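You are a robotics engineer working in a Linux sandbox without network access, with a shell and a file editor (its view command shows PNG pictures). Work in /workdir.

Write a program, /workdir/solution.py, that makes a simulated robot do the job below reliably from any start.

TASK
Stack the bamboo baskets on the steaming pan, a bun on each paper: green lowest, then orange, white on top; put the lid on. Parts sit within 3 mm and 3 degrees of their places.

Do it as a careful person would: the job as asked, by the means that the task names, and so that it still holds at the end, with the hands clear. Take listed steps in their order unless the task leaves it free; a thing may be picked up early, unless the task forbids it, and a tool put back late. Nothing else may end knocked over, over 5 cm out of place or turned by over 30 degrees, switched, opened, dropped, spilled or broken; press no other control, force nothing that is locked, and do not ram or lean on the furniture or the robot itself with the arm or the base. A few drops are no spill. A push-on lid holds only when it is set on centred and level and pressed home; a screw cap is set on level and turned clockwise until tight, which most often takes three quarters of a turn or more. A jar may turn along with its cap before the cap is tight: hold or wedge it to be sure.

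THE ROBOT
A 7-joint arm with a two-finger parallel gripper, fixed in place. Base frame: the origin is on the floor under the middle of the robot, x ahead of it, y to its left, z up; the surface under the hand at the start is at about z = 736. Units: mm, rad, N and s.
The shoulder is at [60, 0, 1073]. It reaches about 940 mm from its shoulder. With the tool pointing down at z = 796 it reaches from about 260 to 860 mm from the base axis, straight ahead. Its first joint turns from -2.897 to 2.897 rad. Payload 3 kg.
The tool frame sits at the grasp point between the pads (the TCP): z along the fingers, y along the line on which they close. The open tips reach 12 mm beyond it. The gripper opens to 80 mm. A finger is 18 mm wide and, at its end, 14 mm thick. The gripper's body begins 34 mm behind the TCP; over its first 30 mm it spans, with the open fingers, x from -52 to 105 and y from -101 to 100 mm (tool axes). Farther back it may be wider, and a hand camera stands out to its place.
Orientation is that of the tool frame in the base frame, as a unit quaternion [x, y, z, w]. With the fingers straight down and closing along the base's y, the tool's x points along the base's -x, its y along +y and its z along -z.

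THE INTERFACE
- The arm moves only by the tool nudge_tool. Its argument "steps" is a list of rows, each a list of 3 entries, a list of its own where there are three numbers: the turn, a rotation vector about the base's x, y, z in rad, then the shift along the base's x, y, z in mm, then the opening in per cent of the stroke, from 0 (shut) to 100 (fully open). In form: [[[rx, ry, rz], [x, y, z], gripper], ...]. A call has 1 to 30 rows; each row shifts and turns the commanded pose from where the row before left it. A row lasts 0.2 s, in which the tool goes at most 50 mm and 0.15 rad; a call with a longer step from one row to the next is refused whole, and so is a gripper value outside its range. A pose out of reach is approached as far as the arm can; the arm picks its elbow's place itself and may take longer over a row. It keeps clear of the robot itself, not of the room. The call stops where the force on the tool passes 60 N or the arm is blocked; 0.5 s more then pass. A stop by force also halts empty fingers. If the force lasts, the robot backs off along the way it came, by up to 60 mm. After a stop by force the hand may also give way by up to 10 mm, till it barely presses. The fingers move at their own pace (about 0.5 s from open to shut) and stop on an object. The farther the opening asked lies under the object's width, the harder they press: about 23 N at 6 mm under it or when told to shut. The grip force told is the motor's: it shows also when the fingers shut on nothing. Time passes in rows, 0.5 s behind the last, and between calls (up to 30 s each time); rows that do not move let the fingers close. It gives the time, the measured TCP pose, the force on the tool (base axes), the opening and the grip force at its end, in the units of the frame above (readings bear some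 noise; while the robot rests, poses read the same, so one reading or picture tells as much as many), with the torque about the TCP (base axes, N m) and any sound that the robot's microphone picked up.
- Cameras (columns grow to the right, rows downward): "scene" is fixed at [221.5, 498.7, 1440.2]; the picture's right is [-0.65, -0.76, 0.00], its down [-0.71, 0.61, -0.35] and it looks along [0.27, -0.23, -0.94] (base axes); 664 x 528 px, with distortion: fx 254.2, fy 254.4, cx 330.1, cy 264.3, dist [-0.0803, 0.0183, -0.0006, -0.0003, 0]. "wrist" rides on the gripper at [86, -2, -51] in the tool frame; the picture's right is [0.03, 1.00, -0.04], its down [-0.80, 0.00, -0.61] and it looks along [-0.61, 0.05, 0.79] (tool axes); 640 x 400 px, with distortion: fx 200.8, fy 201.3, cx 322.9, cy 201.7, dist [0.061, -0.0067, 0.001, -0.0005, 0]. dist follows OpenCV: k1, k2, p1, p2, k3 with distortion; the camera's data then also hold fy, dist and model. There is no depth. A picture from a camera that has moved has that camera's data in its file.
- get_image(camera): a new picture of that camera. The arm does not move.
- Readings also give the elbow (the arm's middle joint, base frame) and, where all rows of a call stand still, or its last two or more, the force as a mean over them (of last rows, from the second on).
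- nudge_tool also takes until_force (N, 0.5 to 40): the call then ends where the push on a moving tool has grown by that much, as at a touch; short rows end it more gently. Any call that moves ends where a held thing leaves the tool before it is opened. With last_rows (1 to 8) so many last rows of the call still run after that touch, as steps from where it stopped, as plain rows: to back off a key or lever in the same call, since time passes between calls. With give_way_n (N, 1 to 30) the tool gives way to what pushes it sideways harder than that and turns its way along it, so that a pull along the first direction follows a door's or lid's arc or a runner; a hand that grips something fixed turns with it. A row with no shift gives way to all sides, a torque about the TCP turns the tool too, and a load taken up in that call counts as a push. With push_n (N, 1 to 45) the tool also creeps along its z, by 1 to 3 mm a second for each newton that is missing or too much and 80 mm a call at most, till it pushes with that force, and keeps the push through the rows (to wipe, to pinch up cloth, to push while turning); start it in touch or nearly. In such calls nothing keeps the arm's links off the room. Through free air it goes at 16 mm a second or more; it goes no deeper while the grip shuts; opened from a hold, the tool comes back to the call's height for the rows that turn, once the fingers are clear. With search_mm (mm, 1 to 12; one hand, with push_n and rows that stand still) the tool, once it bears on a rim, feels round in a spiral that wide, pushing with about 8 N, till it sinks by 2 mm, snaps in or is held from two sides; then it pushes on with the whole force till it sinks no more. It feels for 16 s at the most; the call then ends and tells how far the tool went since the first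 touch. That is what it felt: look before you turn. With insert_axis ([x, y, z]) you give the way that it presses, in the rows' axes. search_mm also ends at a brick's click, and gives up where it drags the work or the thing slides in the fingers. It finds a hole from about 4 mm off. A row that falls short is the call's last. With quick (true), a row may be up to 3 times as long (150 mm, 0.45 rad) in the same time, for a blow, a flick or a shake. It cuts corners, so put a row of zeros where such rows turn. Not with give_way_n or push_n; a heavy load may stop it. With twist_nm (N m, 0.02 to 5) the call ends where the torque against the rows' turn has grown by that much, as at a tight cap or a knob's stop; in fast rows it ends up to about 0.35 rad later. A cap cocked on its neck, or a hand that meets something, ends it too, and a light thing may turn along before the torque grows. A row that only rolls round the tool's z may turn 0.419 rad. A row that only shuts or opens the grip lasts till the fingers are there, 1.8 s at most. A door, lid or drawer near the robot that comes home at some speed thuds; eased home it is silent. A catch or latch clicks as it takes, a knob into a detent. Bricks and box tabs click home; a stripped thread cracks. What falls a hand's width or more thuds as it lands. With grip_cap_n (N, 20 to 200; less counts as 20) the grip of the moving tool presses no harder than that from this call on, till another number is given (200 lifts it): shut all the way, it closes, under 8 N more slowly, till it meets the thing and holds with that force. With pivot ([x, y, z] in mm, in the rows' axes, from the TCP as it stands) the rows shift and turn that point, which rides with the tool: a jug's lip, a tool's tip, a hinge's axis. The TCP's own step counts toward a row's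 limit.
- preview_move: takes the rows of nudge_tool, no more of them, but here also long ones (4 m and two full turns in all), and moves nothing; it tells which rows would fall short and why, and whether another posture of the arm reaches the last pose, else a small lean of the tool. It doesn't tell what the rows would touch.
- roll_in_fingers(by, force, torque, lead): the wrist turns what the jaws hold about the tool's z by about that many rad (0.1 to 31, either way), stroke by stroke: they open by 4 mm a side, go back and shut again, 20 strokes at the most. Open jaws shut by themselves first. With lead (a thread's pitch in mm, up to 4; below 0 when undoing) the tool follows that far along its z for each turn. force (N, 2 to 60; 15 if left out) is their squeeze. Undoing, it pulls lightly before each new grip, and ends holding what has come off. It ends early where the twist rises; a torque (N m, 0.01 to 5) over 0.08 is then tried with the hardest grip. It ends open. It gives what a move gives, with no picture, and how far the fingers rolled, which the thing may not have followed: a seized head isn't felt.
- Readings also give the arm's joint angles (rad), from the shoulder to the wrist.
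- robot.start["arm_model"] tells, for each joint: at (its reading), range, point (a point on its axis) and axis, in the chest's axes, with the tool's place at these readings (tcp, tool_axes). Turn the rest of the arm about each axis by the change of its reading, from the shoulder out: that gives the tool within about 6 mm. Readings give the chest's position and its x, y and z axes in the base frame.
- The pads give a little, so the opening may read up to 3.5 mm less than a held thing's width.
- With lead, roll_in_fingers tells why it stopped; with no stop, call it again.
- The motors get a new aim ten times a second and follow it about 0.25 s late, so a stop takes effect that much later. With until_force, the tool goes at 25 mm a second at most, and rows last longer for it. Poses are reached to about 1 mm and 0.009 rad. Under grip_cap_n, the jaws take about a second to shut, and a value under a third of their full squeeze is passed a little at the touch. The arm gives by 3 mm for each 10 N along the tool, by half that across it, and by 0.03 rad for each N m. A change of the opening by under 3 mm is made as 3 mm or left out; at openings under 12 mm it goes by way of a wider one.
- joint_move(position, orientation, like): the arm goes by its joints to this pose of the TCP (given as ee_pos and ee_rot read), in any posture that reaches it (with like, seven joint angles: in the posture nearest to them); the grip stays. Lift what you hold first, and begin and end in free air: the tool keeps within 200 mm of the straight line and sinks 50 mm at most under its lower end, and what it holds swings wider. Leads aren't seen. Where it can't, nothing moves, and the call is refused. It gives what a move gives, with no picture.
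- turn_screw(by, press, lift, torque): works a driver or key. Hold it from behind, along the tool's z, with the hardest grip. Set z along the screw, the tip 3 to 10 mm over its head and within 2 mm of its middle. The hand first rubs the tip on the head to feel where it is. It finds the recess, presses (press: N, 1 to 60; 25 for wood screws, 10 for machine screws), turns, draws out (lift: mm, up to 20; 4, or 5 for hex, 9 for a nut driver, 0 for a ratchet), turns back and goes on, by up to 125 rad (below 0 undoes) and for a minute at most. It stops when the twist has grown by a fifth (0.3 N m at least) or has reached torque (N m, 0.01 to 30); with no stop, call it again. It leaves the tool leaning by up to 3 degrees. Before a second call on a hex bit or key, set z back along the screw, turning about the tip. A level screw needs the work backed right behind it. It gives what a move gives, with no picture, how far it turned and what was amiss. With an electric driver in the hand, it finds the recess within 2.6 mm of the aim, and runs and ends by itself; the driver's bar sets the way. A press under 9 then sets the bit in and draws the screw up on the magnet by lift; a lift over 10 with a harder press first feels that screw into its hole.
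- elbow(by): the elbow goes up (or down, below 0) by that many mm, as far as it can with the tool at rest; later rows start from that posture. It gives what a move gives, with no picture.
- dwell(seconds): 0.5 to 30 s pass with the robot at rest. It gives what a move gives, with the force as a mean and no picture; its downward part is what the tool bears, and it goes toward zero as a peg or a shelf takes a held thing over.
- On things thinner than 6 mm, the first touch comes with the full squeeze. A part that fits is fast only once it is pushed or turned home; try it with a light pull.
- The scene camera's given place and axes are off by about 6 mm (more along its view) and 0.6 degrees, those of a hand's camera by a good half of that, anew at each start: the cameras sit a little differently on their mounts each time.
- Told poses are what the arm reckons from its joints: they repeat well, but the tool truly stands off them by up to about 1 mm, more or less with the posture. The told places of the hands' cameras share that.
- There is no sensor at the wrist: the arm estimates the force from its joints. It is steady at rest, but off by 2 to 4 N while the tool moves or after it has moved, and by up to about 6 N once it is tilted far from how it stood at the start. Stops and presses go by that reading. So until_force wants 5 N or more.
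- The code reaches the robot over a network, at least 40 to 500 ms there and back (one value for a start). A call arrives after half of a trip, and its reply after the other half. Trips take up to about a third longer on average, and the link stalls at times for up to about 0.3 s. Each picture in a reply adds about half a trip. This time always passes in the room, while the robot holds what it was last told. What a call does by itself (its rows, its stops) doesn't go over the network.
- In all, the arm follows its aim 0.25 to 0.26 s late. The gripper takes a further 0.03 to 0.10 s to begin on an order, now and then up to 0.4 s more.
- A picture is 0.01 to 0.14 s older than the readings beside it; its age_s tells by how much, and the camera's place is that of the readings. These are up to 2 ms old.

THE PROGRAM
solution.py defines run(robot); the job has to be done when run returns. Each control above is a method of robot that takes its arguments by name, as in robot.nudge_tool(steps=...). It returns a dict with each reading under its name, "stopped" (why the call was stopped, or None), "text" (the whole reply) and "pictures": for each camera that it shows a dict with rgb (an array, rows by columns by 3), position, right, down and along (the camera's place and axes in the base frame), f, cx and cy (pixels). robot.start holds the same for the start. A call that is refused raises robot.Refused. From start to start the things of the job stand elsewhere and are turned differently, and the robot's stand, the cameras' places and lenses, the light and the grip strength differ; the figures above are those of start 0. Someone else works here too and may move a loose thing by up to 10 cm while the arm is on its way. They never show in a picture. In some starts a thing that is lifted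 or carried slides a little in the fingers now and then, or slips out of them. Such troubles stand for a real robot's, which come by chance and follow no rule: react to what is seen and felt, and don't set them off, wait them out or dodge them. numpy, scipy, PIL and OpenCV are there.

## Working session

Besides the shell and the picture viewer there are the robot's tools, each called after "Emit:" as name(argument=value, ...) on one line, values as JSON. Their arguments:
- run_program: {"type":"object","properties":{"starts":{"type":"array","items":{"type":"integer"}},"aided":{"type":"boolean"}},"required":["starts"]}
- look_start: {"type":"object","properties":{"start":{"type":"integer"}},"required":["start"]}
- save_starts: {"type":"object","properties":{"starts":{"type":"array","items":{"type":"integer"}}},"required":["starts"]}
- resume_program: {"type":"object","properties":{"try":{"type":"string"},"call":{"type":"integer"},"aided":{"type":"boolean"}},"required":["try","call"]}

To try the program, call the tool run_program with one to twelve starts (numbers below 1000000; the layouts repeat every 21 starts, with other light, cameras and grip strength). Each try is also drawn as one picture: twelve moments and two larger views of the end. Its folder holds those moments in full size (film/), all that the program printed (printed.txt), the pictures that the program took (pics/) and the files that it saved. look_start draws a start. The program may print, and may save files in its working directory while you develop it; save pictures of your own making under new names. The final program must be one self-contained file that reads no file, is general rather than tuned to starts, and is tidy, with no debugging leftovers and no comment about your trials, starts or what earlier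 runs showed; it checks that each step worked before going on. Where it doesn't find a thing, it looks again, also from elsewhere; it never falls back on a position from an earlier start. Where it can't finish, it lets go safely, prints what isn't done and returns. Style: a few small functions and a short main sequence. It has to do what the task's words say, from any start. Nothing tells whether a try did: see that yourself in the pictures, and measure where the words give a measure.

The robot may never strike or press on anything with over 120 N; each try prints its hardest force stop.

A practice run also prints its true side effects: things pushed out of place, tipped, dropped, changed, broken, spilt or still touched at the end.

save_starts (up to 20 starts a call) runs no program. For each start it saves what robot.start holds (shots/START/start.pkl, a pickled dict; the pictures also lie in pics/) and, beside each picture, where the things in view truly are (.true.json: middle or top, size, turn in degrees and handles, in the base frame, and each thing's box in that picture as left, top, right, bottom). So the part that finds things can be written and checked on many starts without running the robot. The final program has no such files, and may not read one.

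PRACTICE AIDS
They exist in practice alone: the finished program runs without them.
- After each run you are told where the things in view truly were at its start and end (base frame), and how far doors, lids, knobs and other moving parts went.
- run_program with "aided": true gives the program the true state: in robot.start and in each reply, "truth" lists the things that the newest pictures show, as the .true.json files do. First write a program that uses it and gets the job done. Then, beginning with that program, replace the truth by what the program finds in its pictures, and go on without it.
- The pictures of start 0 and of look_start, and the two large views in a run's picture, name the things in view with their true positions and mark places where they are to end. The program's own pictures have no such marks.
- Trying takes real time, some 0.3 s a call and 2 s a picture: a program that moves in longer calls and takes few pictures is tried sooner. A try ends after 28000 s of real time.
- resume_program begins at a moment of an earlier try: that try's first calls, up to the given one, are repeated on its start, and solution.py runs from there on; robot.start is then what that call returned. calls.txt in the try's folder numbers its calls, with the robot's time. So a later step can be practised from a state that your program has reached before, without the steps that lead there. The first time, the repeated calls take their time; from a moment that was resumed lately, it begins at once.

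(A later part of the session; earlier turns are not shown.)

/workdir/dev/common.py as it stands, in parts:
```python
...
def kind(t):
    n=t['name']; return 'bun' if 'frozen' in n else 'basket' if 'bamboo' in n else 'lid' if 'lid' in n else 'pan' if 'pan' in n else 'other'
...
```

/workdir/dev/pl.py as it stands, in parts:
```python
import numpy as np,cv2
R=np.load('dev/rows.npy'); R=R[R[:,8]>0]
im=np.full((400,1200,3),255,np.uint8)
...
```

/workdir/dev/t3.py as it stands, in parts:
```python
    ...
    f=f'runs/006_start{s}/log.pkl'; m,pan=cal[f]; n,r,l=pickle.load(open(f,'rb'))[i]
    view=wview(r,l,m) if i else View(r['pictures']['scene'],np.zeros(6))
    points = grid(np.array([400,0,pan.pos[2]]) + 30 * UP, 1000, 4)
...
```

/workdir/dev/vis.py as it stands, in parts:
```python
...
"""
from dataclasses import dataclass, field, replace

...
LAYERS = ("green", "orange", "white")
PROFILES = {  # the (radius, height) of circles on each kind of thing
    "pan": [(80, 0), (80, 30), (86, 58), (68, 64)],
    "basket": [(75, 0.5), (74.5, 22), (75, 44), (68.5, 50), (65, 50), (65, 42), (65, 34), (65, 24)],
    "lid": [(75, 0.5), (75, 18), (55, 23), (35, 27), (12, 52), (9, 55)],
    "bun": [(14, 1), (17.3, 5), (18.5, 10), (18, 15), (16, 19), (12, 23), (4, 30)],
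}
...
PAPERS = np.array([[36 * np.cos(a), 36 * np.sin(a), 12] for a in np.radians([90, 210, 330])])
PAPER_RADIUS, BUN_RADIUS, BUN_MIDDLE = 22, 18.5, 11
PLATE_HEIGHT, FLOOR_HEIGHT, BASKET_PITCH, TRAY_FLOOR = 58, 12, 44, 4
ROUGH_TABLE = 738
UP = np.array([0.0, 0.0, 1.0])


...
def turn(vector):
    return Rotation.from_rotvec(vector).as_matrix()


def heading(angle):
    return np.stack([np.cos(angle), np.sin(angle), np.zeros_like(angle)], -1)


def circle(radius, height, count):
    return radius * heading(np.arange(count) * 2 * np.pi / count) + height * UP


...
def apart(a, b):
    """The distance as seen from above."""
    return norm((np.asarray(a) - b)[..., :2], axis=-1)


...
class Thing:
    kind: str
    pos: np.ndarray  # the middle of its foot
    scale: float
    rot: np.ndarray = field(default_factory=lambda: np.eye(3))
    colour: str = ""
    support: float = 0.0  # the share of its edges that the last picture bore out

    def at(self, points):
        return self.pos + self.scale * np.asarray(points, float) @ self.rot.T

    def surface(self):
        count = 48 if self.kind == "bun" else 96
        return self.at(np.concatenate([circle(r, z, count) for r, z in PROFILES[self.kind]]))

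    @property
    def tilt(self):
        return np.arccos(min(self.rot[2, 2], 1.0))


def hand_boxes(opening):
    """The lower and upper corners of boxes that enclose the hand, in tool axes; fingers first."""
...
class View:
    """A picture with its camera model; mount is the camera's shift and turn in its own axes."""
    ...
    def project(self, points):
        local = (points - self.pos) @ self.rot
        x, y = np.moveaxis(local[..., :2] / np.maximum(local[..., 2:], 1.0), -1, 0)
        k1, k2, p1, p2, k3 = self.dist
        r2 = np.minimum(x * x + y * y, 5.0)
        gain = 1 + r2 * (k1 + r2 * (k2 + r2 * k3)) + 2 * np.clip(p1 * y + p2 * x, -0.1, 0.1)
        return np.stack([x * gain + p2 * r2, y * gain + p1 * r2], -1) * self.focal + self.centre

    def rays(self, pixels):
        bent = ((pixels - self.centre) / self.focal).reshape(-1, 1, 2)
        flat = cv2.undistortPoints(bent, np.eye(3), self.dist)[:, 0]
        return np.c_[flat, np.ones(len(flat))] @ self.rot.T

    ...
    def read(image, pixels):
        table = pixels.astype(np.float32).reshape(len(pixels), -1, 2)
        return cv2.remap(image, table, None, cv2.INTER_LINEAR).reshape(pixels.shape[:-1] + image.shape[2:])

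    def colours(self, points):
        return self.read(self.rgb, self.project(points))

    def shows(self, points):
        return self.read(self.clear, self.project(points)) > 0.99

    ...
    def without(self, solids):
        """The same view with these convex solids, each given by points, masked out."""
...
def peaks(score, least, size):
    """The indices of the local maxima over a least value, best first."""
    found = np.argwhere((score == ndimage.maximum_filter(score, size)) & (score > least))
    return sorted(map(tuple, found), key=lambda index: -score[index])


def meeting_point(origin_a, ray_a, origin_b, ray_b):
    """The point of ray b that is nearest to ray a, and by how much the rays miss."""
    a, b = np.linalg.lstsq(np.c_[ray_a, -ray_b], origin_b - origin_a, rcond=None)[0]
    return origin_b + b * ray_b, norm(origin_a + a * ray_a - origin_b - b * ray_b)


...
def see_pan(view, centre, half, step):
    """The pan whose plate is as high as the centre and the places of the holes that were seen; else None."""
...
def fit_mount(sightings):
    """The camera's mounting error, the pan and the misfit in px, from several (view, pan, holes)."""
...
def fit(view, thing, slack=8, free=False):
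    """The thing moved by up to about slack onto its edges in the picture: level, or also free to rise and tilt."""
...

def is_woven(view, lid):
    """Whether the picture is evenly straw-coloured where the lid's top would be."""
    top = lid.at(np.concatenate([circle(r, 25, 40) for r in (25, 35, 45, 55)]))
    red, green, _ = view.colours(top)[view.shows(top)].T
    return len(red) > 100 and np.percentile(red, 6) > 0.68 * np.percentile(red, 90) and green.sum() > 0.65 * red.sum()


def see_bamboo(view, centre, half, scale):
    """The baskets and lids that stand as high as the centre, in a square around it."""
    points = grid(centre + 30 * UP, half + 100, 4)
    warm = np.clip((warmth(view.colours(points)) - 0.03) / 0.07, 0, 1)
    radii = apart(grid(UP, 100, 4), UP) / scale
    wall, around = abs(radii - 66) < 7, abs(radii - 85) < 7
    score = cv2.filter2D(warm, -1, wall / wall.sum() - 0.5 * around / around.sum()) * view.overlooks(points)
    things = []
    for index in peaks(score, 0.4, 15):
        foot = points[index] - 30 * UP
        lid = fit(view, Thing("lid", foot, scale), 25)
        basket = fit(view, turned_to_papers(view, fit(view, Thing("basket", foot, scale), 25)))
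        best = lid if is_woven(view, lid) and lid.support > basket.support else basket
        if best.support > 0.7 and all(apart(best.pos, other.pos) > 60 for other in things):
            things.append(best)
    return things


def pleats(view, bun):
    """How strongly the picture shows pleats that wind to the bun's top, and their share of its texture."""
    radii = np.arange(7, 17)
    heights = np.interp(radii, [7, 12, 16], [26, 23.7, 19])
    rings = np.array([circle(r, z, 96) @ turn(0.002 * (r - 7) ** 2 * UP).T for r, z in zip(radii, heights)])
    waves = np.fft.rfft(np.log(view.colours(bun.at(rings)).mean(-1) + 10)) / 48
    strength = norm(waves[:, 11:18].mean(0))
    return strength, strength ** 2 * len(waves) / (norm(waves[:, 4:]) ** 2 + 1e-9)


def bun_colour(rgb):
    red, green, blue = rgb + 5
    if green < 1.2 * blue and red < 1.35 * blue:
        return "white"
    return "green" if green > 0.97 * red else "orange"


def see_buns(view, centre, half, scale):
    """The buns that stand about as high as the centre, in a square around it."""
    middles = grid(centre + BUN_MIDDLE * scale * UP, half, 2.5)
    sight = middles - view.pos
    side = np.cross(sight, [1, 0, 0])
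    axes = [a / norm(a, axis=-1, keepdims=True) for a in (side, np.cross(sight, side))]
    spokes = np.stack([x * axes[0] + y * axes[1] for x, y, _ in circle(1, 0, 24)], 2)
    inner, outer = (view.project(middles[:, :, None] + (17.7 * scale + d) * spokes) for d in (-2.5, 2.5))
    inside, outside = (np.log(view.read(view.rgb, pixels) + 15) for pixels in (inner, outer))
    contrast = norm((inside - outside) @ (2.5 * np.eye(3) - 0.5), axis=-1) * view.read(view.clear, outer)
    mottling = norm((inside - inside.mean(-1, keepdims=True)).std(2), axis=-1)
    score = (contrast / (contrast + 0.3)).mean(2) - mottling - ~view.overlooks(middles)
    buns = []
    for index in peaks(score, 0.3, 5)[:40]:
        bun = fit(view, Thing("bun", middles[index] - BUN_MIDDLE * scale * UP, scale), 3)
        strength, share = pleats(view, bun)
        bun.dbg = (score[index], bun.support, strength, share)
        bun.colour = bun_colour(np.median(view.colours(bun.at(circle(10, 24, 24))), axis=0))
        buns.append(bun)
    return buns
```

View /workdir/dev/v1.png

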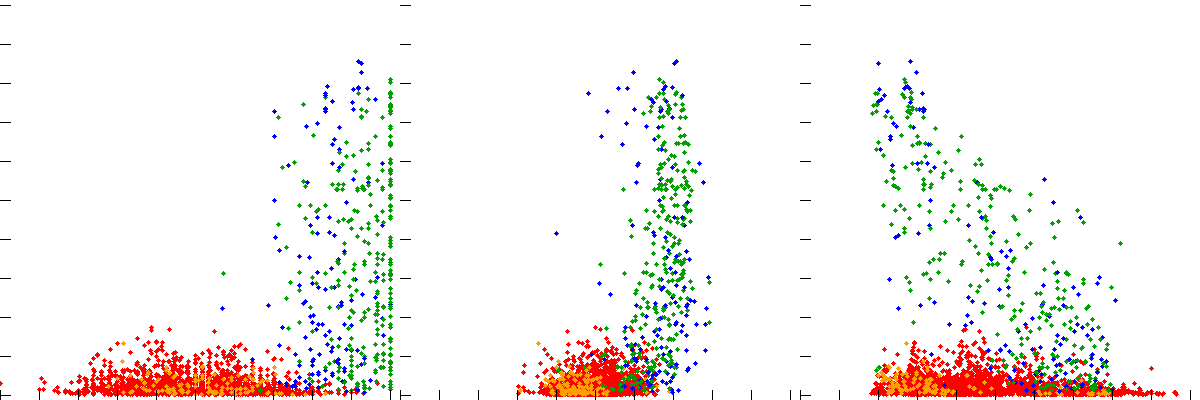

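```bash
cd /workdir && python3 - <<'E'
import numpy as np
R=np.load('dev/rows.npy'); R=R[R[:,8]>0]; c=R[:,2]+R[:,3]+R[:,5]
for th in (1.2,1.3,1.4,1.45,1.5,1.55): print(th,[(int((c[s]>th).sum()),int(s.sum())) for s in ((R[:,1]<4)&(R[:,6]<300),(R[:,1]<4)&(R[:,6]>=300),(R[:,1]>4)&(R[:,6]<300),(R[:,1]>4)&(R[:,6]>=300))])
s=open('dev/vis.py').read()
a=s.index('    buns = []\n    for index in peaks(score, 0.3, 5)')
s=s[:a]+'''    buns = []
    for index in peaks(score, 0.3, 5)[:40]:
        bun = fit(view, Thing("bun", middles[index] - BUN_MIDDLE * scale * UP, scale), 3)
        colour = bun_colour(np.median(view.colours(bun.at(circle(10, 24, 24))), axis=0))
        buns.append(replace(bun, colour=colour, support=(bun.support + score[index] + pleats(view, bun)) / 2))
    return distinct(buns)
'''
s=s.replace('''    """How strongly the picture shows pleats that wind to the bun's top, and their share of its texture."""''','''    """The share of the texture on a bun that is pleats winding up to its top."""''')
s=s.replace('''    strength = norm(waves[:, 11:18].mean(0))
    return strength, strength ** 2 * len(waves) / (norm(waves[:, 4:]) ** 2 + 1e-9)''','''    return norm(waves[:, 11:18].mean(0)) ** 2 * len(waves) / (norm(waves[:, 4:]) ** 2 + 1e-9)''')
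s=s.replace('''        best = lid if is_woven(view, lid) and lid.support > basket.support else basket
        if best.support > 0.7 and all(apart(best.pos, other.pos) > 60 for other in things):
            things.append(best)
    return things
''','''        things.append(basket if basket.support > lid.support else replace(lid, support=lid.support * is_woven(view, lid)))
    return distinct(things)
''')
s=s.replace('''def is_woven''','''def distinct(guesses):
    """The plausible guesses that overlap no better one."""
    things = []
    for guess in sorted(guesses, key=lambda thing: -thing.support):
        if guess.support > PLAUSIBLE and not any(guess.overlaps(other) for other in things):
            things.append(guess)
    return things


def is_woven''')
s=s.replace('''    @property
    def tilt''','''    def overlaps(self, other):
        return apart(self.pos, other.pos) < 0.8 * self.scale * sum(max(PROFILES[t.kind])[0] for t in (self, other))

    def carried(self, shift, rot):
        """The thing after a turn about the origin and a shift."""
        return replace(self, pos=shift + rot @ self.pos, rot=rot @ self.rot)

    @property
    def tilt''')
s=s.replace("ROUGH_TABLE = 738\n","ROUGH_TABLE = 738\nPLAUSIBLE, SURE = 0.6, 0.74  # the support needed to confirm a known thing, and to believe in a new one\n")
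s=s.replace("from dataclasses","import itertools\nfrom dataclasses")
open('dev/vis.py','w').write(s)
E
cat >> dev/vis.py <<'E'


def stereo_points(first, second):
    """The places of corners that two nearby views both show."""
    a, b = (view.rgb.mean(-1).astype(np.uint8) for view in (first, second))
    mask = cv2.erode(first.clear, np.ones((15, 15))).astype(np.uint8)
    corners = cv2.goodFeaturesToTrack(a, 900, 0.02, 4, mask=mask)
    if corners is None:
        return []
    guesses = second.project(first.pos + 500 * first.rays(corners)).astype(np.float32)[:, None]
    matches, tracked, _ = cv2.calcOpticalFlowPyrLK(a, b, corners, guesses, winSize=(13, 13), maxLevel=2,
                                                   flags=cv2.OPTFLOW_USE_INITIAL_FLOW)
    pairs = itertools.compress(zip(first.rays(corners), second.rays(matches)), tracked[:, 0])
    meetings = [meeting_point(first.pos, one, second.pos, other) for one, other in pairs]
    return [point for point, miss in meetings if miss < 2.5]


def board_through(points, table):
    """Points all over the steep board, such as a leaflet, on which most of the given points lie."""
    if len(points) < 20:
        return np.empty((0, 3))
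    a, b, c = np.random.default_rng(0).choice(points, (3, 500))
    normals = np.cross(b - a, c - a)
    normals /= norm(normals, axis=1, keepdims=True) + 1e-9
    near = (abs(points @ normals.T - (a * normals).sum(1)) < 8) & (apart(normals, 0) > 0.6)
    points = points[near[:, near.sum(0).argmax()]]
    points = points[cKDTree(points).query_ball_point(points, 45, return_length=True) > 3]
    if len(points) < 20:
        return np.empty((0, 3))
    middle = points.mean(0)
    normal = np.linalg.svd(points - middle)[2][2]
    across = np.cross(UP, normal) / apart(normal, 0)
    slope = np.cross(normal, across) / apart(normal, 0)
    ends = (points - middle) @ across
    along, rise = np.mgrid[ends.min() - 30:ends.max() + 40:10, table - middle[2]:points[:, 2].max() - middle[2] + 40:10]
    return middle + along.reshape(-1, 1) * across + rise.reshape(-1, 1) * slope
E
cat > dev/act.py <<'E'


# ---------------------------------------------------------------- moving

SHOULDER = np.array([60.0, 0.0, 1073.0])
DOWN = np.diag([-1.0, 1.0, -1.0])
MID_TWIST, MAX_STRETCH = 0.95, 714
YAWS = np.radians(np.arange(0, 360, 10))
PITCHES = (-0.3, -0.2, -0.1, 0, 0.1, 0.2, 0.3, 0.45, 0.6, 0.75)
GRIPS = {  # where the fingers take each kind of thing, its width there and how much wider they open
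    "basket": ([(0, 70, 38), (0, -70, 38)], 9, 20),
    "lid": ([(0, 0, 46)], 24, 24),
    "bun": ([(0, 0, 19.5)], 36, 8),
}


class Setback(Exception):
    """A step went wrong, but may be tried again."""


class Stuck(Exception):
    """The job can't be carried on."""


def bearing(points):
    return np.arctan2(points[..., 1] - SHOULDER[1], points[..., 0] - SHOULDER[0])


def around_robot(radius, angle, height):
    return SHOULDER * [1, 1, 0] + np.asarray(radius)[..., None] * heading(angle) + np.multiply.outer(height, UP)


def attitude(yaw, pitch=0.0, roll=0.0):
    """The axes of a tool that points about down; a pitch over zero raises the camera."""
    angles = np.stack(np.broadcast_arrays(yaw, pitch, roll), -1)
    return Rotation.from_euler("ZYX", angles.reshape(-1, 3)).as_matrix().reshape(*angles.shape, 3) @ DOWN


def twist(pos, rot):
    """How far the wrist is turned from having the camera on the robot's side."""
    yaw = np.arctan2(-rot[..., 1, 0], -rot[..., 0, 0])
    return (yaw - bearing(pos) - MID_TWIST + np.pi) % (2 * np.pi) - np.pi + MID_TWIST


def stretch(pos, rot):
    """The distance from the shoulder to the wrist."""
    reach = np.einsum("...i,...ij->...j", pos - SHOULDER, rot)
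    return np.hypot(reach[..., 2] - 207, apart(reach, 0) - 88)


def in_reach(pos, rot):
    return pos - 1.1 * np.maximum(stretch(pos, rot) - MAX_STRETCH, 0)[..., None] * heading(bearing(pos))


def box_points(box, counts=(2, 2, 2)):
    return np.array(list(itertools.product(*map(np.linspace, *box, counts))))


def merit(pos, rot, opening, obstacles):
    """How good a pose is: mainly the room in mm that the hand has there, less what it strains the arm."""
    span, off_middle = stretch(pos, rot), abs(twist(pos, rot) - MID_TWIST)
    if not 260 < span < MAX_STRETCH or off_middle > (2.8 if span < 650 else 2.5):
        return -np.inf
    boxes = hand_boxes(opening).astype(np.float32)[..., None]
    local = (rot.T @ (obstacles - pos).T).astype(np.float32)
    beyond = np.maximum(boxes[:, 0] - local, local - boxes[:, 1])
    gaps = (norm(np.maximum(beyond, 0), axis=1) + np.minimum(beyond.max(1), 0)).min(1, initial=99)
    room = min(gaps[:6].min(), gaps[6:].min() / 2)
    return 10 * np.tanh(room / 10) - max(span - 695, 0) / 10 - 0.05 * off_middle ** 2


class Arm:
    """The arm with its gripper, its camera and what it holds."""

    def __init__(self, robot):
        self.robot, self.readings = robot, robot.start
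        self.opening, self.mount = 80.0, np.zeros(6)
        self.load = None  # the thing held, in tool axes

    @property
    def pos(self):
        return np.array(self.readings["ee_pos"], float)

    @property
    def rot(self):
        return Rotation.from_quat(self.readings["ee_rot"]).as_matrix()

    def send(self, moves, **options):
        rows = [[list(spin), list(shift), self.opening / 0.8] for spin, shift in moves]
        for first in range(0, len(rows), 30):
            self.readings = self.robot.nudge_tool(steps=rows[first:first + 30], **options)
            if self.load and self.readings["width"] < 0.4 * GRIPS[self.load.kind][1]:
                kind, self.load = self.load.kind, None
                raise Setback(f"the {kind} slipped out of the fingers")
            if self.readings["stopped"]:
                return

    def follow(self, poses, step=45, **options):
        moves = []
        for (pos, rot), (next_pos, next_rot) in zip([(self.pos, self.rot), *poses], poses):
            spin, shift = Rotation.from_matrix(next_rot @ rot.T).as_rotvec(), next_pos - pos
            count = int(max(norm(shift) / step, norm(spin) / 0.14)) + 1
            moves += [(spin / count, shift / count)] * count
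        self.send(moves, **options)

    def lower(self, pos, rot, step=5):
        """Lines up over a pose and feels its way down to it; gives how far above it the tool ends."""
        self.follow([(np.r_[pos[:2], self.pos[2]], rot), (pos, rot)], step, until_force=7)
        return self.pos[2] - pos[2]

    def rise(self, by):
        self.follow([(in_reach(self.pos + by * UP, self.rot), self.rot)], 20)

    def grip(self, opening):
        self.opening, self.load = min(opening, 80.0), None
        self.send([(np.zeros(3), np.zeros(3))])
        return self.readings["width"]

    def hold(self, thing):
        self.load = thing.carried(-self.rot.T @ self.pos, self.rot.T)

    def held(self):
        return self.load.carried(self.pos, self.rot)

    def pose_for(self, place):
        """The tool's pose that has the held thing in this place."""
        rot = place.rot @ self.load.rot.T
        return place.pos - rot @ self.load.pos, rot

    def view(self):
        picture = self.robot.get_image(camera="wrist")["pictures"]["wrist"]
        boxes = np.maximum(hand_boxes(self.readings["width"])[:7], [-999, -999, -60])
        return View(picture, self.mount).without([box_points(box) @ self.rot.T + self.pos for box in boxes])


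# ---------------------------------------------------------------- the job

class Job:
    """What is known of the table, and the steps of the work."""

    def __init__(self, robot):
        self.arm = Arm(robot)
        self.table, self.scale = ROUGH_TABLE, 1.0
        self.stack, self.buns, self.loose = [], [], []  # from the pan up; in the top basket; on the table
        self.leaflet = np.empty((0, 3))
        self.bad_grips = []
        self.taken_at = None

    def obstacles(self, near, reach, but=None):
        things = [thing for thing in self.stack + self.buns + self.loose if thing is not but]
        points = np.concatenate([self.leaflet, *(thing.surface() for thing in things)])
        return points[apart(points, near) < reach]

    def safe_heights(self, path, rots):
        """How high the tool has to be at each pose to pass over everything, with what it holds."""
        relief = np.full((300, 300), self.table + 55 * self.scale)
        points = self.obstacles(SHOULDER, 1400)
        np.maximum.at(relief, tuple((points[:, :2] / 10 + 150).astype(int).T), points[:, 2])
        parts = [box_points(box, (3, 7, 3)) for box in hand_boxes(80)]
        hand = np.concatenate(parts + ([self.arm.load.surface()] if self.arm.load else [])) @ rots.transpose(0, 2, 1)
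        x, y, _ = ((hand + path[:, None]) / 10 + 150).astype(int).T
        return (ndimage.maximum_filter(relief, 7)[x, y].T - hand[..., 2]).max(1) + 18

    def travel(self, pos, rot):
        """Swings round the base to a pose, or to as far above it as is safe."""
        start, end = (np.r_[apart(p, SHOULDER), bearing(p), p[2], twist(p, r), Rotation.from_matrix(r @ DOWN).as_euler("ZYX")[1:]]
                      for p, r in ((self.arm.pos, self.arm.rot), (pos, rot)))
        count = 2 + int(norm((end - start) / [35, 0.05, 45, 0.12, 0.12, 0.12]))
        radius, angle, height, wrist, pitch, roll = np.linspace(start, end, count).T
        rots = attitude(angle + wrist, pitch, roll)
        path = in_reach(around_robot(radius, angle, height), rots)
        height = np.maximum(height, self.safe_heights(path, rots))
        path[:, 2] = np.minimum(np.maximum.accumulate(height), np.maximum.accumulate(height[::-1])[::-1])
        self.arm.follow(list(zip(in_reach(path, rots), rots)))
        if self.arm.readings["stopped"]:
            raise Setback(f"the arm was stopped: {self.arm.readings['stopped']}")

    def look(self, point, distance=200, wrist=1.3, pitch=0.35):
        """A view of a point; at the usual pitch it is from straight above."""
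        rot = attitude(bearing(point) + wrist, pitch)
        self.travel(point - rot @ (distance * np.array([-0.38, 0, 0.925]) + [88, 0, -52]), rot)
        view = self.arm.view()
        return view.without([self.arm.held().surface()]) if self.arm.load else view

    def sweep(self, angle):
        """Views of the whole table, beginning at this bearing."""
        for radius, wrist in ((700, 1.3), (430, 1.3), (720, 2.4), (520, -0.6)):
            for offset in (-0.5, 0, 0.5, 1, -1):
                yield self.look(around_robot(radius, np.clip(angle + offset, -2.5, 2.5), self.table), 340, wrist, 0.2)

    def find_pan(self):
        scene = View(self.arm.robot.start["pictures"]["scene"], np.zeros(6))
        others = (self.look(around_robot(480, angle, self.table), 420, 0, 0) for angle in (0, 0.8, 1.6, -0.8, -1.6))
        for view in itertools.chain([scene], others):
            found = see_pan(view, around_robot(300, 0, self.table + PLATE_HEIGHT), 850, 1.5)
            if found:
                yield found[0]

    def calibrate(self):
        """Measures the camera's mounting, the table's height and the kit's scale on the pan's holes."""
        for pan in self.find_pan():
            sightings = []
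            for pose in [(330, -1.2, 0), (200, -1.2, 0.3), (210, 0, -0.4), (320, 0, 0.3), (170, 0, 0.2),
                         (210, 1.3, -0.3), (190, 2.7, 0), (300, 1.3, 0.35), (170, 1.3, 0.35)]:
                view = self.look(pan.at(PLATE_HEIGHT * UP), *pose)
                found = see_pan(view, pan.at(PLATE_HEIGHT * UP), 190, 0.5)
                if found:
                    pan = found[0]
                    sightings = [s for s in sightings if apart(s[1].pos, pan.pos) < 30] + [(view, *found)]
            if len(sightings) >= 6:
                mount, pan, misfit = fit_mount(sightings)
                if misfit < 0.6:
                    self.arm.mount, self.stack, self.table, self.scale = mount, [pan], pan.pos[2], pan.scale
                    return
        raise Stuck("the steaming pan was not found")

    def find_leaflet(self):
        """Places the leaflet that stands behind the work, so that the hand can keep off it."""
        pan, views = self.stack[0].pos, []
        rot = attitude(bearing(pan), -0.45)
        for side in (120, 40, -40, -120):
            self.travel(around_robot(apart(pan, SHOULDER), bearing(pan), self.table + 330) + side * rot[:, 1], rot)
            views.append(self.arm.view())
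        points = np.reshape([p for pair in zip(views, views[1:]) for p in stereo_points(*pair)], (-1, 3))
        self.leaflet = board_through(points[(apart(points, pan) < 750) & (points[:, 2] > self.table + 70)], self.table)

    def note(self, view):
        """Brings the list of loose things up to date; gives those that the view shows."""
        view = view.without([thing.surface() for thing in self.stack])
        below = np.r_[view.pos[:2], self.table]
        half = min(1.7 * (view.pos[2] - self.table), 420)
        guesses = see_bamboo(view, below, half, self.scale)
        guesses += see_buns(view, below + TRAY_FLOOR * self.scale * UP, half, self.scale)
        seen = distinct([new for new in guesses if new.support > SURE
                         or any(old.kind == new.kind and apart(old.pos, new.pos) < 4 for old in self.loose)])
        self.loose = seen + [old for old in self.loose if not any(old.overlaps(new) for new in seen)
                             and not (norm(old.pos - view.pos) < 280 and view.shows(old.surface()).all())]
        return seen

    def survey(self):
        self.calibrate()
        self.find_leaflet()
        for view in itertools.islice(self.sweep(bearing(self.stack[0].pos)), 3):
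            self.note(view)

    def find(self, kind, colour=""):
        """Loose things of a kind, just seen from close by; searches the table if need be."""
        def wanted(things):
            return [thing for thing in things if (thing.kind, thing.colour) == (kind, colour)]

        search = self.sweep(bearing(self.stack[0].pos))
        for wrist in [1.3, 2.3, 0.3] * 12:
            if wanted(self.loose):
                guess = min(wanted(self.loose), key=lambda thing: apart(thing.pos, self.stack[0].pos))
                seen = self.note(self.look(guess.at(20 * UP), 190 if kind == "bun" else 230, wrist))
                self.loose = [thing for thing in self.loose if thing is not guess]
                close = [thing for thing in wanted(seen) if apart(thing.pos, guess.pos) < 70]
                if close:
                    return close
            elif view := next(search, None):
                self.note(view)
        raise Stuck(f"no {colour} {kind} was found")

    def follow_stack(self, view):
        """Finds the top of the stack again in a view; tells whether that worked."""
        top = self.stack[-1]
        if top.kind == "pan":
            found = see_pan(view, top.at(PLATE_HEIGHT * UP), 190, 0.5)
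            new = found and replace(top, pos=np.r_[found[0].pos[:2], self.table])
        else:
            new = fit(view.without([bun.surface() for bun in self.buns]), top, 5)
            if new.support < PLAUSIBLE:
                new = next((t for t in see_bamboo(view, top.pos, 40, self.scale) if t.kind == top.kind), None)
        if new:
            spin = new.rot @ top.rot.T
            for things in (self.stack, self.buns):
                things[:] = [thing.carried(new.pos - spin @ top.pos, spin) for thing in things]
        return bool(new)

    def seat(self, kind):
        """Where the next basket or the lid belongs; baskets are turned so that the wrist reaches all papers."""
        top = self.stack[-1]
        if top.kind == "basket":
            return Thing(kind, top.at(BASKET_PITCH * UP), self.scale, top.rot)
        handy = heading(bearing(top.pos) + MID_TWIST + np.pi / 2)
        rot = max((top.rot @ turn(a * UP) for a in YAWS[::6]), key=lambda rot: rot[:, 0] @ handy)
        return Thing(kind, top.at(PLATE_HEIGHT * UP), self.scale, rot)

    def plan_grip(self, thing, place):
        """The merit, the point on the thing and the tool's axes of the best grip for taking it to a place."""
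        points, width, spare = GRIPS[thing.kind]
        opening = width * self.scale + spare
        here, there = (self.obstacles(t.pos, 260, thing)[::2] for t in (thing, place))
        best = (-np.inf, None, None)
        for point, pitch, roll in itertools.product(points, PITCHES, (0, -0.15, 0.15) if thing.kind == "bun" else (0,)):
            grips = [(thing.scale * turn(yaw * UP) @ point, rot) for yaw, rot in zip(YAWS, attitude(YAWS, pitch, roll))]
            at_place = max(merit(place.pos + offset, rot, opening, there) for offset, rot in grips)
            for offset, rot in grips:
                at_pick = merit(thing.pos + offset, rot, opening, here)
                failures = sum(norm(thing.pos + offset - p) < 15 and norm(rot - r) < 0.5 for p, r in self.bad_grips)
                value = min(at_pick, at_place) + 0.2 * max(at_pick, at_place) - 2 * abs(pitch) - 8 * abs(roll) - 3 * failures
                if value > best[0]:
                    best = (value, offset, rot)
        return best

    def pick(self, things, place):
        """Takes the handiest of these things."""
        (value, offset, rot), thing = max(((self.plan_grip(t, place), t) for t in things), key=lambda plan: plan[0][0])
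        if rot is None:
            raise Stuck(f"the {thing.kind} is out of reach")
        _, width, spare = GRIPS[thing.kind]
        self.arm.opening = width * self.scale + spare
        self.travel(thing.pos + offset + 40 * UP, rot)
        if self.arm.pos[2] > thing.pos[2] + offset[2] + 80:
            self.arm.lower(thing.pos + offset + 50 * UP, rot)
        seen = fit(self.arm.view(), thing, 4)
        self.bad_grips.append((thing.pos + offset, rot))
        if seen.support < PLAUSIBLE or apart(seen.pos, thing.pos) > 5:
            raise Setback(f"the {thing.kind} is not where it was")
        if self.arm.lower(seen.pos + offset, rot) > 3:
            raise Setback(f"the hand met something on its way to the {thing.kind}")
        self.taken_at = (self.arm.pos, self.arm.rot)
        if abs(self.arm.grip(0) - width * self.scale) > 4:
            self.arm.grip(width * self.scale + spare)
            raise Setback(f"the fingers missed the {thing.kind}")
        self.bad_grips.pop()
        self.arm.hold(replace(seen, pos=seen.pos + rot[:, 1] * (rot[:, 1] @ (self.arm.pos - offset - seen.pos))))
        self.loose, self.buns = ([t for t in things if t is not thing] for things in (self.loose, self.buns))

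    def handiest(self, place, turns):
        """The turn about its axis at which the held thing is best put in a place."""
        _, width, spare = GRIPS[place.kind]
        obstacles = self.obstacles(place.pos, 260)
        return max((turn(a * UP) for a in turns), key=lambda spin: merit(
            *self.arm.pose_for(replace(place, rot=spin @ place.rot)), width * self.scale + spare, obstacles))

    def let_go(self):
        self.arm.grip(self.arm.readings["width"] + 0.8 * GRIPS[self.arm.load.kind][2])
        self.arm.rise(45)

    def nest(self, kind):
        """Sets the held basket or lid on the stack, after a look at both from beside it."""
        spin = self.handiest(self.seat(kind), YAWS[::12] if kind == "basket" else YAWS)

        def target():
            return self.arm.pose_for(replace(self.seat(kind), rot=spin @ self.seat(kind).rot))

        for far in (0, 1, 2):
            pos, rot = target()
            side = np.sign(self.arm.load.pos[1] if kind == "basket" else rot[:, 1] @ (self.arm.pos - pos))
            self.travel(pos + side * (165 + 50 * far) * rot[:, 1] + (35 + 70 * far) * UP, rot)
            view = self.arm.view()
            held = fit(view, self.arm.held(), 10, free=True)
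            if held.support > PLAUSIBLE:
                self.arm.hold(held)
            if self.follow_stack(view.without([self.arm.held().surface()])):
                break
        else:
            raise Setback("the stack is not where it was")
        pos, rot = target()
        self.travel(pos, rot)
        for offset in [np.zeros(3), *circle(2.2, 0, 6)]:
            self.arm.lower(pos + offset + 10 * UP, rot)
            if self.arm.lower(pos + offset - 2.5 * UP, rot, 2) < 4.5:
                break
            self.arm.rise(10)
        else:
            self.arm.lower(pos - 2.5 * UP, rot, 2)
        self.let_go()

    def on_top(self, kind):
        """The basket or lid that lies on the stack and is not yet part of it, or None."""
        seat = self.seat(kind)
        view = self.look(seat.at(30 * UP))
        guesses = [fit(view, seat, 10, free=True)]
        guesses += [fit(view, t, free=True) for t in see_bamboo(view, seat.pos, 40, self.scale) if t.kind == kind]
        guesses = [t for t in distinct(guesses) if t.pos[2] > seat.pos[2] - 20 and (kind != "lid" or is_woven(view, t))]
        if not guesses:
            self.follow_stack(view)
        return guesses[0] if guesses else None

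    def try_stacking(self, kind):
        """One round of putting a basket or the lid on the stack; tells whether it was found seated there."""
        if not self.arm.load:
            thing, seat = self.on_top(kind), self.seat(kind)
            if thing and apart(thing.pos, seat.pos) < 2.8 and thing.pos[2] < seat.pos[2] + 2.5 and thing.tilt < 0.035:
                yaw = np.arctan2(thing.rot[1, 0], thing.rot[0, 0])
                self.stack.append(Thing(kind, np.r_[thing.pos[:2], seat.pos[2]], self.scale, turn(yaw * UP)))
                self.buns = []
                return True
            self.pick([thing] if thing else self.find(kind), seat)
        self.nest(kind)
        return False

    def inspect_basket(self):
        for wrist, distance in ((1.3, 170), (0.3, 170), (1.3, 300), (2.3, 170)):
            middle = self.stack[-1].at(FLOOR_HEIGHT * UP)
            view = self.look(middle, distance, wrist)
            if self.follow_stack(view) and apart(self.stack[-1].pos, middle) < 15:
                buns = see_buns(view, middle, 70, self.scale)
                self.buns = [bun for bun in buns if apart(bun.pos, middle) < 60 and pleats(view, bun) > 0.15]
                return
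        raise Stuck("the stack was not found again")

    def try_filling(self, colour):
        """One round of filling the top basket; tells whether a bun was found on each paper."""
        self.inspect_basket()
        papers = self.stack[-1].at(PAPERS)
        strays = [bun for bun in self.buns if apart(papers, bun.pos).min() > 2]
        free = [k for k in range(3) if all(apart(papers[k], bun.pos) > 2 for bun in self.buns)]
        if not free:
            return True
        k = min(free, key=lambda k: apart(papers[k], strays[0].pos)) if strays else free[0]
        place = Thing("bun", papers[k], self.scale)
        if not self.arm.load:
            self.pick(strays[:1] or self.find("bun", colour), place)
        place.rot = self.handiest(place, YAWS)
        self.travel(*self.arm.pose_for(place))
        found = self.follow_stack(self.arm.view().without([self.arm.held().surface()]))
        place.pos = self.stack[-1].at(PAPERS[k])
        if not found or apart(place.pos, papers[k]) > 5:
            raise Setback("the stack is not where it was")
        pos, rot = self.arm.pose_for(place)
        if self.arm.lower(pos + 6 * UP, rot) > 8:
            raise Setback("the bun met something above its paper")
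        self.arm.lower(pos - UP, rot, 2)
        self.let_go()
        self.buns.append(place)
        return False

    def repeat(self, step, argument, rounds):
        for _ in range(rounds):
            try:
                if step(argument):
                    return
            except Setback as setback:
                print(f"Trying again: {setback}.")
        raise Stuck("too many tries failed")

    def withdraw(self):
        """Puts back whatever is still held and takes the hand clear."""
        if self.arm.load:
            self.travel(*self.taken_at)
            self.arm.lower(*self.taken_at)
            self.let_go()
        self.arm.rise(80)


def run(robot):
    job = Job(robot)
    to_do = []
    for colour in LAYERS:
        to_do.append((f"the basket for the {colour} buns", job.try_stacking, "basket", 8))
        to_do.append((f"the {colour} buns", job.try_filling, colour, 16))
    to_do.append(("the lid", job.try_stacking, "lid", 8))
    try:
        job.survey()
        while to_do:
            job.repeat(*to_do[0][1:])
            to_do.pop(0)
        print("The steamer is stacked, filled and covered.")
    except (Stuck, Setback, robot.Refused) as trouble:
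        print(f"Stopped, as {trouble}. Not done: {', '.join(step[0] for step in to_do)}.")
    job.withdraw()
E
cat > dev/log.py <<'E'


# ---- development logging
import pickle, traceback, sys, time
np.set_printoptions(precision=1, suppress=True, linewidth=200)
_run = run
LOG = []; TRUTH = []; OUT = open("trace.txt", "w"); CALLS = [0]
def say(*a): print(*a, file=OUT, flush=True)
def _kind(t):
    n = t['name']; return 'bun' if 'frozen' in n else 'basket' if 'bamboo' in n else 'lid' if 'basket lid' in n else 'pan' if 'steaming' in n else 'other'
def desc(t):
    if not isinstance(t, Thing): return str(t)
    s = '%s%s %s sup %.2f tilt %.1f' % (t.colour, t.kind, t.pos, t.support, np.degrees(t.tilt))
    T = [x for x in TRUTH if _kind(x) == t.kind]
    if T:
        c = t.at([0, 0, {'bun': 15.2, 'basket': 25, 'lid': 27.5, 'pan': 32}[t.kind]]); x = min(T, key=lambda x: norm(c - x['centre']))
        s += ' err %s ttilt %s' % (c - x['centre'], x['tilt'])
    return s
def chain():
    return '/'.join(f.name for f in traceback.extract_stack()[:-2] if f.name in dir(Job) + dir(Arm) and f.name not in ('repeat', 'send', 'follow', 'view'))
class Proxy:
    def __init__(s, r): s.r = r; s.start = r.start; s.Refused = r.Refused; s.last = r.start
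    def __getattr__(s, n): CALLS[0] += 1; return getattr(s.r, n)
    def nudge_tool(s, steps, **k):
        aim = np.array(s.last['ee_pos']) + np.sum([x[1] for x in steps], 0); R = Rotation.from_quat(s.last['ee_rot'])
        for x in steps: R = Rotation.from_rotvec(x[0]) * R
        l = s.last = s.r.nudge_tool(steps=steps, **k); CALLS[0] += 1
        say('   #%d t%.0f %s n%d' % (CALLS[0], l['t'], chain(), len(steps)), np.array(l['ee_pos']), 'miss', l['ee_pos'] - aim, '%.3f' % (R.inv() * Rotation.from_quat(l['ee_rot'])).magnitude(), 'F', np.array(l['wrist_force']), 'w', l['width'], l['gripper_force'], l['stopped'] or '', l.get('sound') or '')
        return l
    def get_image(s, camera):
        r = s.r.get_image(camera=camera); CALLS[0] += 1; TRUTH[:] = r.get('truth', []); j = JOB[0]
        LOG.append((chain(), r, {k: v for k, v in s.last.items() if k != 'pictures'}, dict(call=CALLS[0], mount=j.arm.mount, table=j.table, scale=j.scale, leaflet=j.leaflet, opening=j.arm.opening, load=j.arm.load and dict(vars(j.arm.load)), **{k: [dict(vars(t)) for t in getattr(j, k)] for k in ('stack', 'buns', 'loose')})))
        say('   #%d PIC %d %s' % (CALLS[0], len(LOG) - 1, chain()))
        return r
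JOB = [None]
def wrap(cls, name, after):
    f = getattr(cls, name)
    def g(self, *a, **k):
        t = time.process_time(); r = f(self, *a, **k); m = after(self, r, *a)
        if m: say(name, '(%.1fs)' % (time.process_time() - t), m)
        return r
    setattr(cls, name, g)
wrap(Job, '__init__', lambda s, r, *a: JOB.__setitem__(0, s))
wrap(Job, 'calibrate', lambda s, r: 'scale %.3f table %.1f %s %s' % (s.scale, s.table, s.arm.mount[:3], desc(s.stack[0])))
wrap(Job, 'find_leaflet', lambda s, r: '%d %s' % (len(s.leaflet), s.leaflet[[0, -1]].ravel() if len(s.leaflet) else ''))
wrap(Job, 'note', lambda s, r, v: 'seen %s known %s' % tuple(''.join(sorted((t.colour or t.kind.upper())[0] for t in x)) for x in (r, s.loose)))
wrap(Job, 'plan_grip', lambda s, r, t, p: '%s value %.1f %s' % (desc(t), r[0], '' if r[2] is None else 'twist %.2f pitch/roll %s stretch %.0f' % (twist(t.pos + r[1], r[2]), np.round(Rotation.from_matrix(r[2] @ DOWN).as_euler('ZYX')[1:], 2).tolist(), stretch(t.pos + r[1], r[2]))))
wrap(Job, 'follow_stack', lambda s, r, v: '%s %s' % (r, desc(s.stack[-1])))
wrap(Job, 'on_top', lambda s, r, k: desc(r) + (' off %s' % (r.pos - s.seat(k).pos) if r else ''))
wrap(Job, 'inspect_basket', lambda s, r, *a: ''.join('\n      %s off %.1f' % (desc(b), apart(s.stack[-1].at(PAPERS), b.pos).min()) for b in s.buns) or 'none')
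wrap(Arm, 'hold', lambda s, r, t: '%s local %s' % (desc(t), s.load.pos))
_si = Setback.__init__
Setback.__init__ = lambda s, m: (say('SETBACK', m), _si(s, m))[1]
Stuck.__init__ = lambda s, m: (say('STUCK', m), _si(s, m))[1]
def run(robot):
    try: _run(Proxy(robot))
    except Exception: say(traceback.format_exc()); print('CRASH', traceback.format_exc()[-300:])
    pickle.dump(LOG, open('log.pkl', 'wb'))
E
cat > dev/build.sh <<'E'
#!/bin/sh
cd /workdir; if [ "$1" = final ]; then cat dev/vis.py dev/act.py > solution.py; else cat dev/vis.py dev/act.py dev/log.py > solution.py; fi; cat dev/vis.py dev/act.py > dev/full.py; python3 -c "import ast;ast.parse(open('solution.py').read())"; wc -l solution.py
E
chmod +x dev/build.sh; dev/build.sh; python3 --version; df -h . | tail -1
```

```text
1.2 [(132, 132), (285, 285), (36, 1103), (277, 2310)]
1.3 [(132, 132), (284, 285), (8, 1103), (77, 2310)]
1.4 [(131, 132), (277, 285), (0, 1103), (26, 2310)]
1.45 [(130, 132), (268, 285), (0, 1103), (15, 2310)]
1.5 [(129, 132), (257, 285), (0, 1103), (9, 2310)]
1.55 [(128, 132), (234, 285), (0, 1103), (1, 2310)]
924 solution.py
Python 3.13.15
/dev/vda        252G  1.8G   80G   3% /
```

Emit:
run_program(starts=[0,6,17], aided=true)

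```text
start 0: the program ran to its end; ended at 40 s after 26 calls; force stops 0; side effects: none; picture: runs/007_start0/film.png
truly, at the start (base frame, mm): steaming pan middle [523.0, 388.0, 767.0], turned 53.0 degrees; small bamboo basket middle [409.0, 536.0, 760.0], turned -28.0 degrees; frozen green bun middle [782.0, 202.0, 755.0], turned -146.0 degrees; frozen green bun middle [724.0, 158.0, 755.0], turned 35.0 degrees; frozen green bun middle [714.0, 291.0, 755.0], turned -96.0 degrees; small bamboo basket middle [484.0, 771.0, 760.0], turned -6.0 degrees; frozen orange bun middle [627.0, 253.0, 755.0], turned 129.0 degrees; frozen orange bun middle [608.0, 182.0, 755.0], turned 16.0 degrees; frozen orange bun middle [789.0, 288.0, 755.0], turned -51.0 degrees; small bamboo basket middle [637.0, 587.0, 760.0], turned 10.0 degrees; frozen white bun middle [697.0, 230.0, 755.0], turned 20.0 degrees; frozen white bun middle [665.0, 190.0, 755.0], turned 66.0 degrees; frozen white bun middle [664.0, 301.0, 755.0], turned -109.0 degrees; woven basket lid middle [203.0, 636.0, 763.0], turned -23.0 degrees; soup bun tray middle [705.0, 237.0, 741.0], turned -20.0 degrees
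truly, at the end (base frame, mm): steaming pan middle [523.0, 388.0, 767.0], turned 53.0 degrees; small bamboo basket middle [409.0, 536.0, 760.0], turned -28.0 degrees; frozen green bun middle [782.0, 202.0, 755.0], turned -146.0 degrees; frozen green bun middle [724.0, 158.0, 755.0], turned 35.0 degrees; frozen green bun middle [714.0, 291.0, 755.0], turned -96.0 degrees; small bamboo basket middle [484.0, 771.0, 760.0], turned -6.0 degrees; frozen orange bun middle [627.0, 253.0, 755.0], turned 129.0 degrees; frozen orange bun middle [608.0, 182.0, 755.0], turned 16.0 degrees; frozen orange bun middle [789.0, 288.0, 755.0], turned -51.0 degrees; small bamboo basket middle [637.0, 587.0, 760.0], turned 10.0 degrees; frozen white bun middle [697.0, 230.0, 755.0], turned 20.0 degrees; frozen white bun middle [665.0, 190.0, 755.0], turned 66.0 degrees; frozen white bun middle [664.0, 301.0, 755.0], turned -109.0 degrees; woven basket lid middle [203.0, 636.0, 763.0], turned -23.0 degrees; soup bun tray middle [705.0, 237.0, 741.0], turned -20.0 degrees; steamer leaflet middle [943.0, 446.0, 870.0], turned -43.0 degrees
CRASH                       ^^^^^^^^^^^^^^^^^^^^^^^^^^^^^^^^^^^
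cv2.error: OpenCV(4.12.0) :-1: error: (-5:Bad argument) in function 'calcOpticalFlowPyrLK'
> Overload resolution failed:
>  - Layout of the output array nextPts is incompatible with cv::Mat
>  - Expected Ptr<cv::UMat> for argument 'nextPts'

start 6: the program ran to its end; ended at 38 s after 26 calls; force stops 0; side effects: none; picture: runs/007_start6/film.png
truly, at the start (base frame, mm): steaming pan middle [376.0, 548.0, 768.0], turned -37.0 degrees; small bamboo basket middle [223.0, 663.0, 760.0], turned -21.0 degrees; frozen green bun middle [527.0, 495.0, 754.0], turned 12.0 degrees; frozen green bun middle [510.0, 365.0, 754.0], turned -25.0 degrees; frozen green bun middle [638.0, 323.0, 754.0], turned -1.0 degrees; small bamboo basket middle [257.0, 844.0, 760.0], turned -126.0 degrees; frozen orange bun middle [674.0, 458.0, 754.0], turned -31.0 degrees; frozen orange bun middle [520.0, 424.0, 754.0], turned -36.0 degrees; frozen orange bun middle [622.0, 472.0, 754.0], turned 88.0 degrees; small bamboo basket middle [419.0, 785.0, 760.0], turned 121.0 degrees; frozen white bun middle [574.0, 372.0, 754.0], turned 22.0 degrees; frozen white bun middle [588.0, 424.0, 754.0], turned -99.0 degrees; frozen white bun middle [642.0, 395.0, 754.0], turned -120.0 degrees; woven basket lid middle [26.0, 725.0, 763.0], turned -47.0 degrees; soup bun tray middle [598.0, 424.0, 740.0], turned -15.0 degrees
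truly, at the end (base frame, mm): steaming pan middle [376.0, 548.0, 768.0], turned -37.0 degrees; small bamboo basket middle [223.0, 663.0, 760.0], turned -21.0 degrees; frozen green bun middle [527.0, 495.0, 754.0], turned 12.0 degrees; frozen green bun middle [510.0, 365.0, 754.0], turned -25.0 degrees; frozen green bun middle [638.0, 323.0, 754.0], turned -1.0 degrees; small bamboo basket middle [257.0, 844.0, 760.0], turned -126.0 degrees; frozen orange bun middle [674.0, 458.0, 754.0], turned -31.0 degrees; frozen orange bun middle [520.0, 424.0, 754.0], turned -36.0 degrees; frozen orange bun middle [622.0, 472.0, 754.0], turned 88.0 degrees; small bamboo basket middle [419.0, 785.0, 760.0], turned 121.0 degrees; frozen white bun middle [574.0, 372.0, 754.0], turned 22.0 degrees; frozen white bun middle [588.0, 424.0, 754.0], turned -99.0 degrees; frozen white bun middle [642.0, 395.0, 754.0], turned -120.0 degrees; woven basket lid middle [26.0, 725.0, 763.0], turned -47.0 degrees; soup bun tray middle [598.0, 424.0, 740.0], turned -15.0 degrees; steamer leaflet middle [755.0, 682.0, 861.0], turned -28.0 degrees
CRASH                       ^^^^^^^^^^^^^^^^^^^^^^^^^^^^^^^^^^^
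cv2.error: OpenCV(4.12.0) :-1: error: (-5:Bad argument) in function 'calcOpticalFlowPyrLK'
> Overload resolution failed:
>  - Layout of the output array nextPts is incompatible with cv::Mat
>  - Expected Ptr<cv::UMat> for argument 'nextPts'

start 17: the program ran to its end; ended at 45 s after 26 calls; force stops 0; side effects: none; picture: runs/007_start17/film.png
truly, at the start (base frame, mm): steaming pan middle [533.0, -349.0, 761.0], turned -138.0 degrees; small bamboo basket middle [645.0, -172.0, 755.0], turned -112.0 degrees; frozen green bun middle [435.0, -578.0, 749.0], turned -34.0 degrees; frozen green bun middle [497.0, -611.0, 749.0], turned 18.0 degrees; frozen green bun middle [452.0, -669.0, 749.0], turned 15.0 degrees; small bamboo basket middle [858.0, -260.0, 755.0], turned -114.0 degrees; frozen orange bun middle [408.0, -699.0, 749.0], turned -93.0 degrees; frozen orange bun middle [331.0, -655.0, 749.0], turned 140.0 degrees; frozen orange bun middle [361.0, -517.0, 749.0], turned -135.0 degrees; small bamboo basket middle [649.0, 72.0, 755.0], turned -45.0 degrees; frozen white bun middle [271.0, -627.0, 749.0], turned -29.0 degrees; frozen white bun middle [388.0, -628.0, 749.0], turned -35.0 degrees; frozen white bun middle [347.0, -579.0, 749.0], turned -48.0 degrees; woven basket lid middle [756.0, -410.0, 757.0], turned -141.0 degrees
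truly, at the end (base frame, mm): steaming pan middle [533.0, -349.0, 761.0], turned -138.0 degrees; small bamboo basket middle [645.0, -172.0, 755.0], turned -112.0 degrees; frozen green bun middle [435.0, -578.0, 749.0], turned -34.0 degrees; frozen green bun middle [497.0, -611.0, 749.0], turned 18.0 degrees; frozen green bun middle [452.0, -669.0, 749.0], turned 15.0 degrees; small bamboo basket middle [858.0, -260.0, 755.0], turned -114.0 degrees; frozen orange bun middle [408.0, -699.0, 749.0], turned -93.0 degrees; frozen orange bun middle [331.0, -655.0, 749.0], turned 140.0 degrees; frozen orange bun middle [361.0, -517.0, 749.0], turned -135.0 degrees; small bamboo basket middle [649.0, 72.0, 755.0], turned -45.0 degrees; frozen white bun middle [271.0, -627.0, 749.0], turned -29.0 degrees; frozen white bun middle [388.0, -628.0, 749.0], turned -35.0 degrees; frozen white bun middle [347.0, -579.0, 749.0], turned -48.0 degrees; woven basket lid middle [756.0, -410.0, 757.0], turned -141.0 degrees; soup bun tray middle [386.0, -618.0, 736.0], turned -131.0 degrees; steamer leaflet middle [666.0, -761.0, 871.0], turned -125.0 degrees
CRASH                       ^^^^^^^^^^^^^^^^^^^^^^^^^^^^^^^^^^^
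cv2.error: OpenCV(4.12.0) :-1: error: (-5:Bad argument) in function 'calcOpticalFlowPyrLK'
> Overload resolution failed:
>  - Layout of the output array nextPts is incompatible with cv::Mat
>  - Expected Ptr<cv::UMat> for argument 'nextPts'
```

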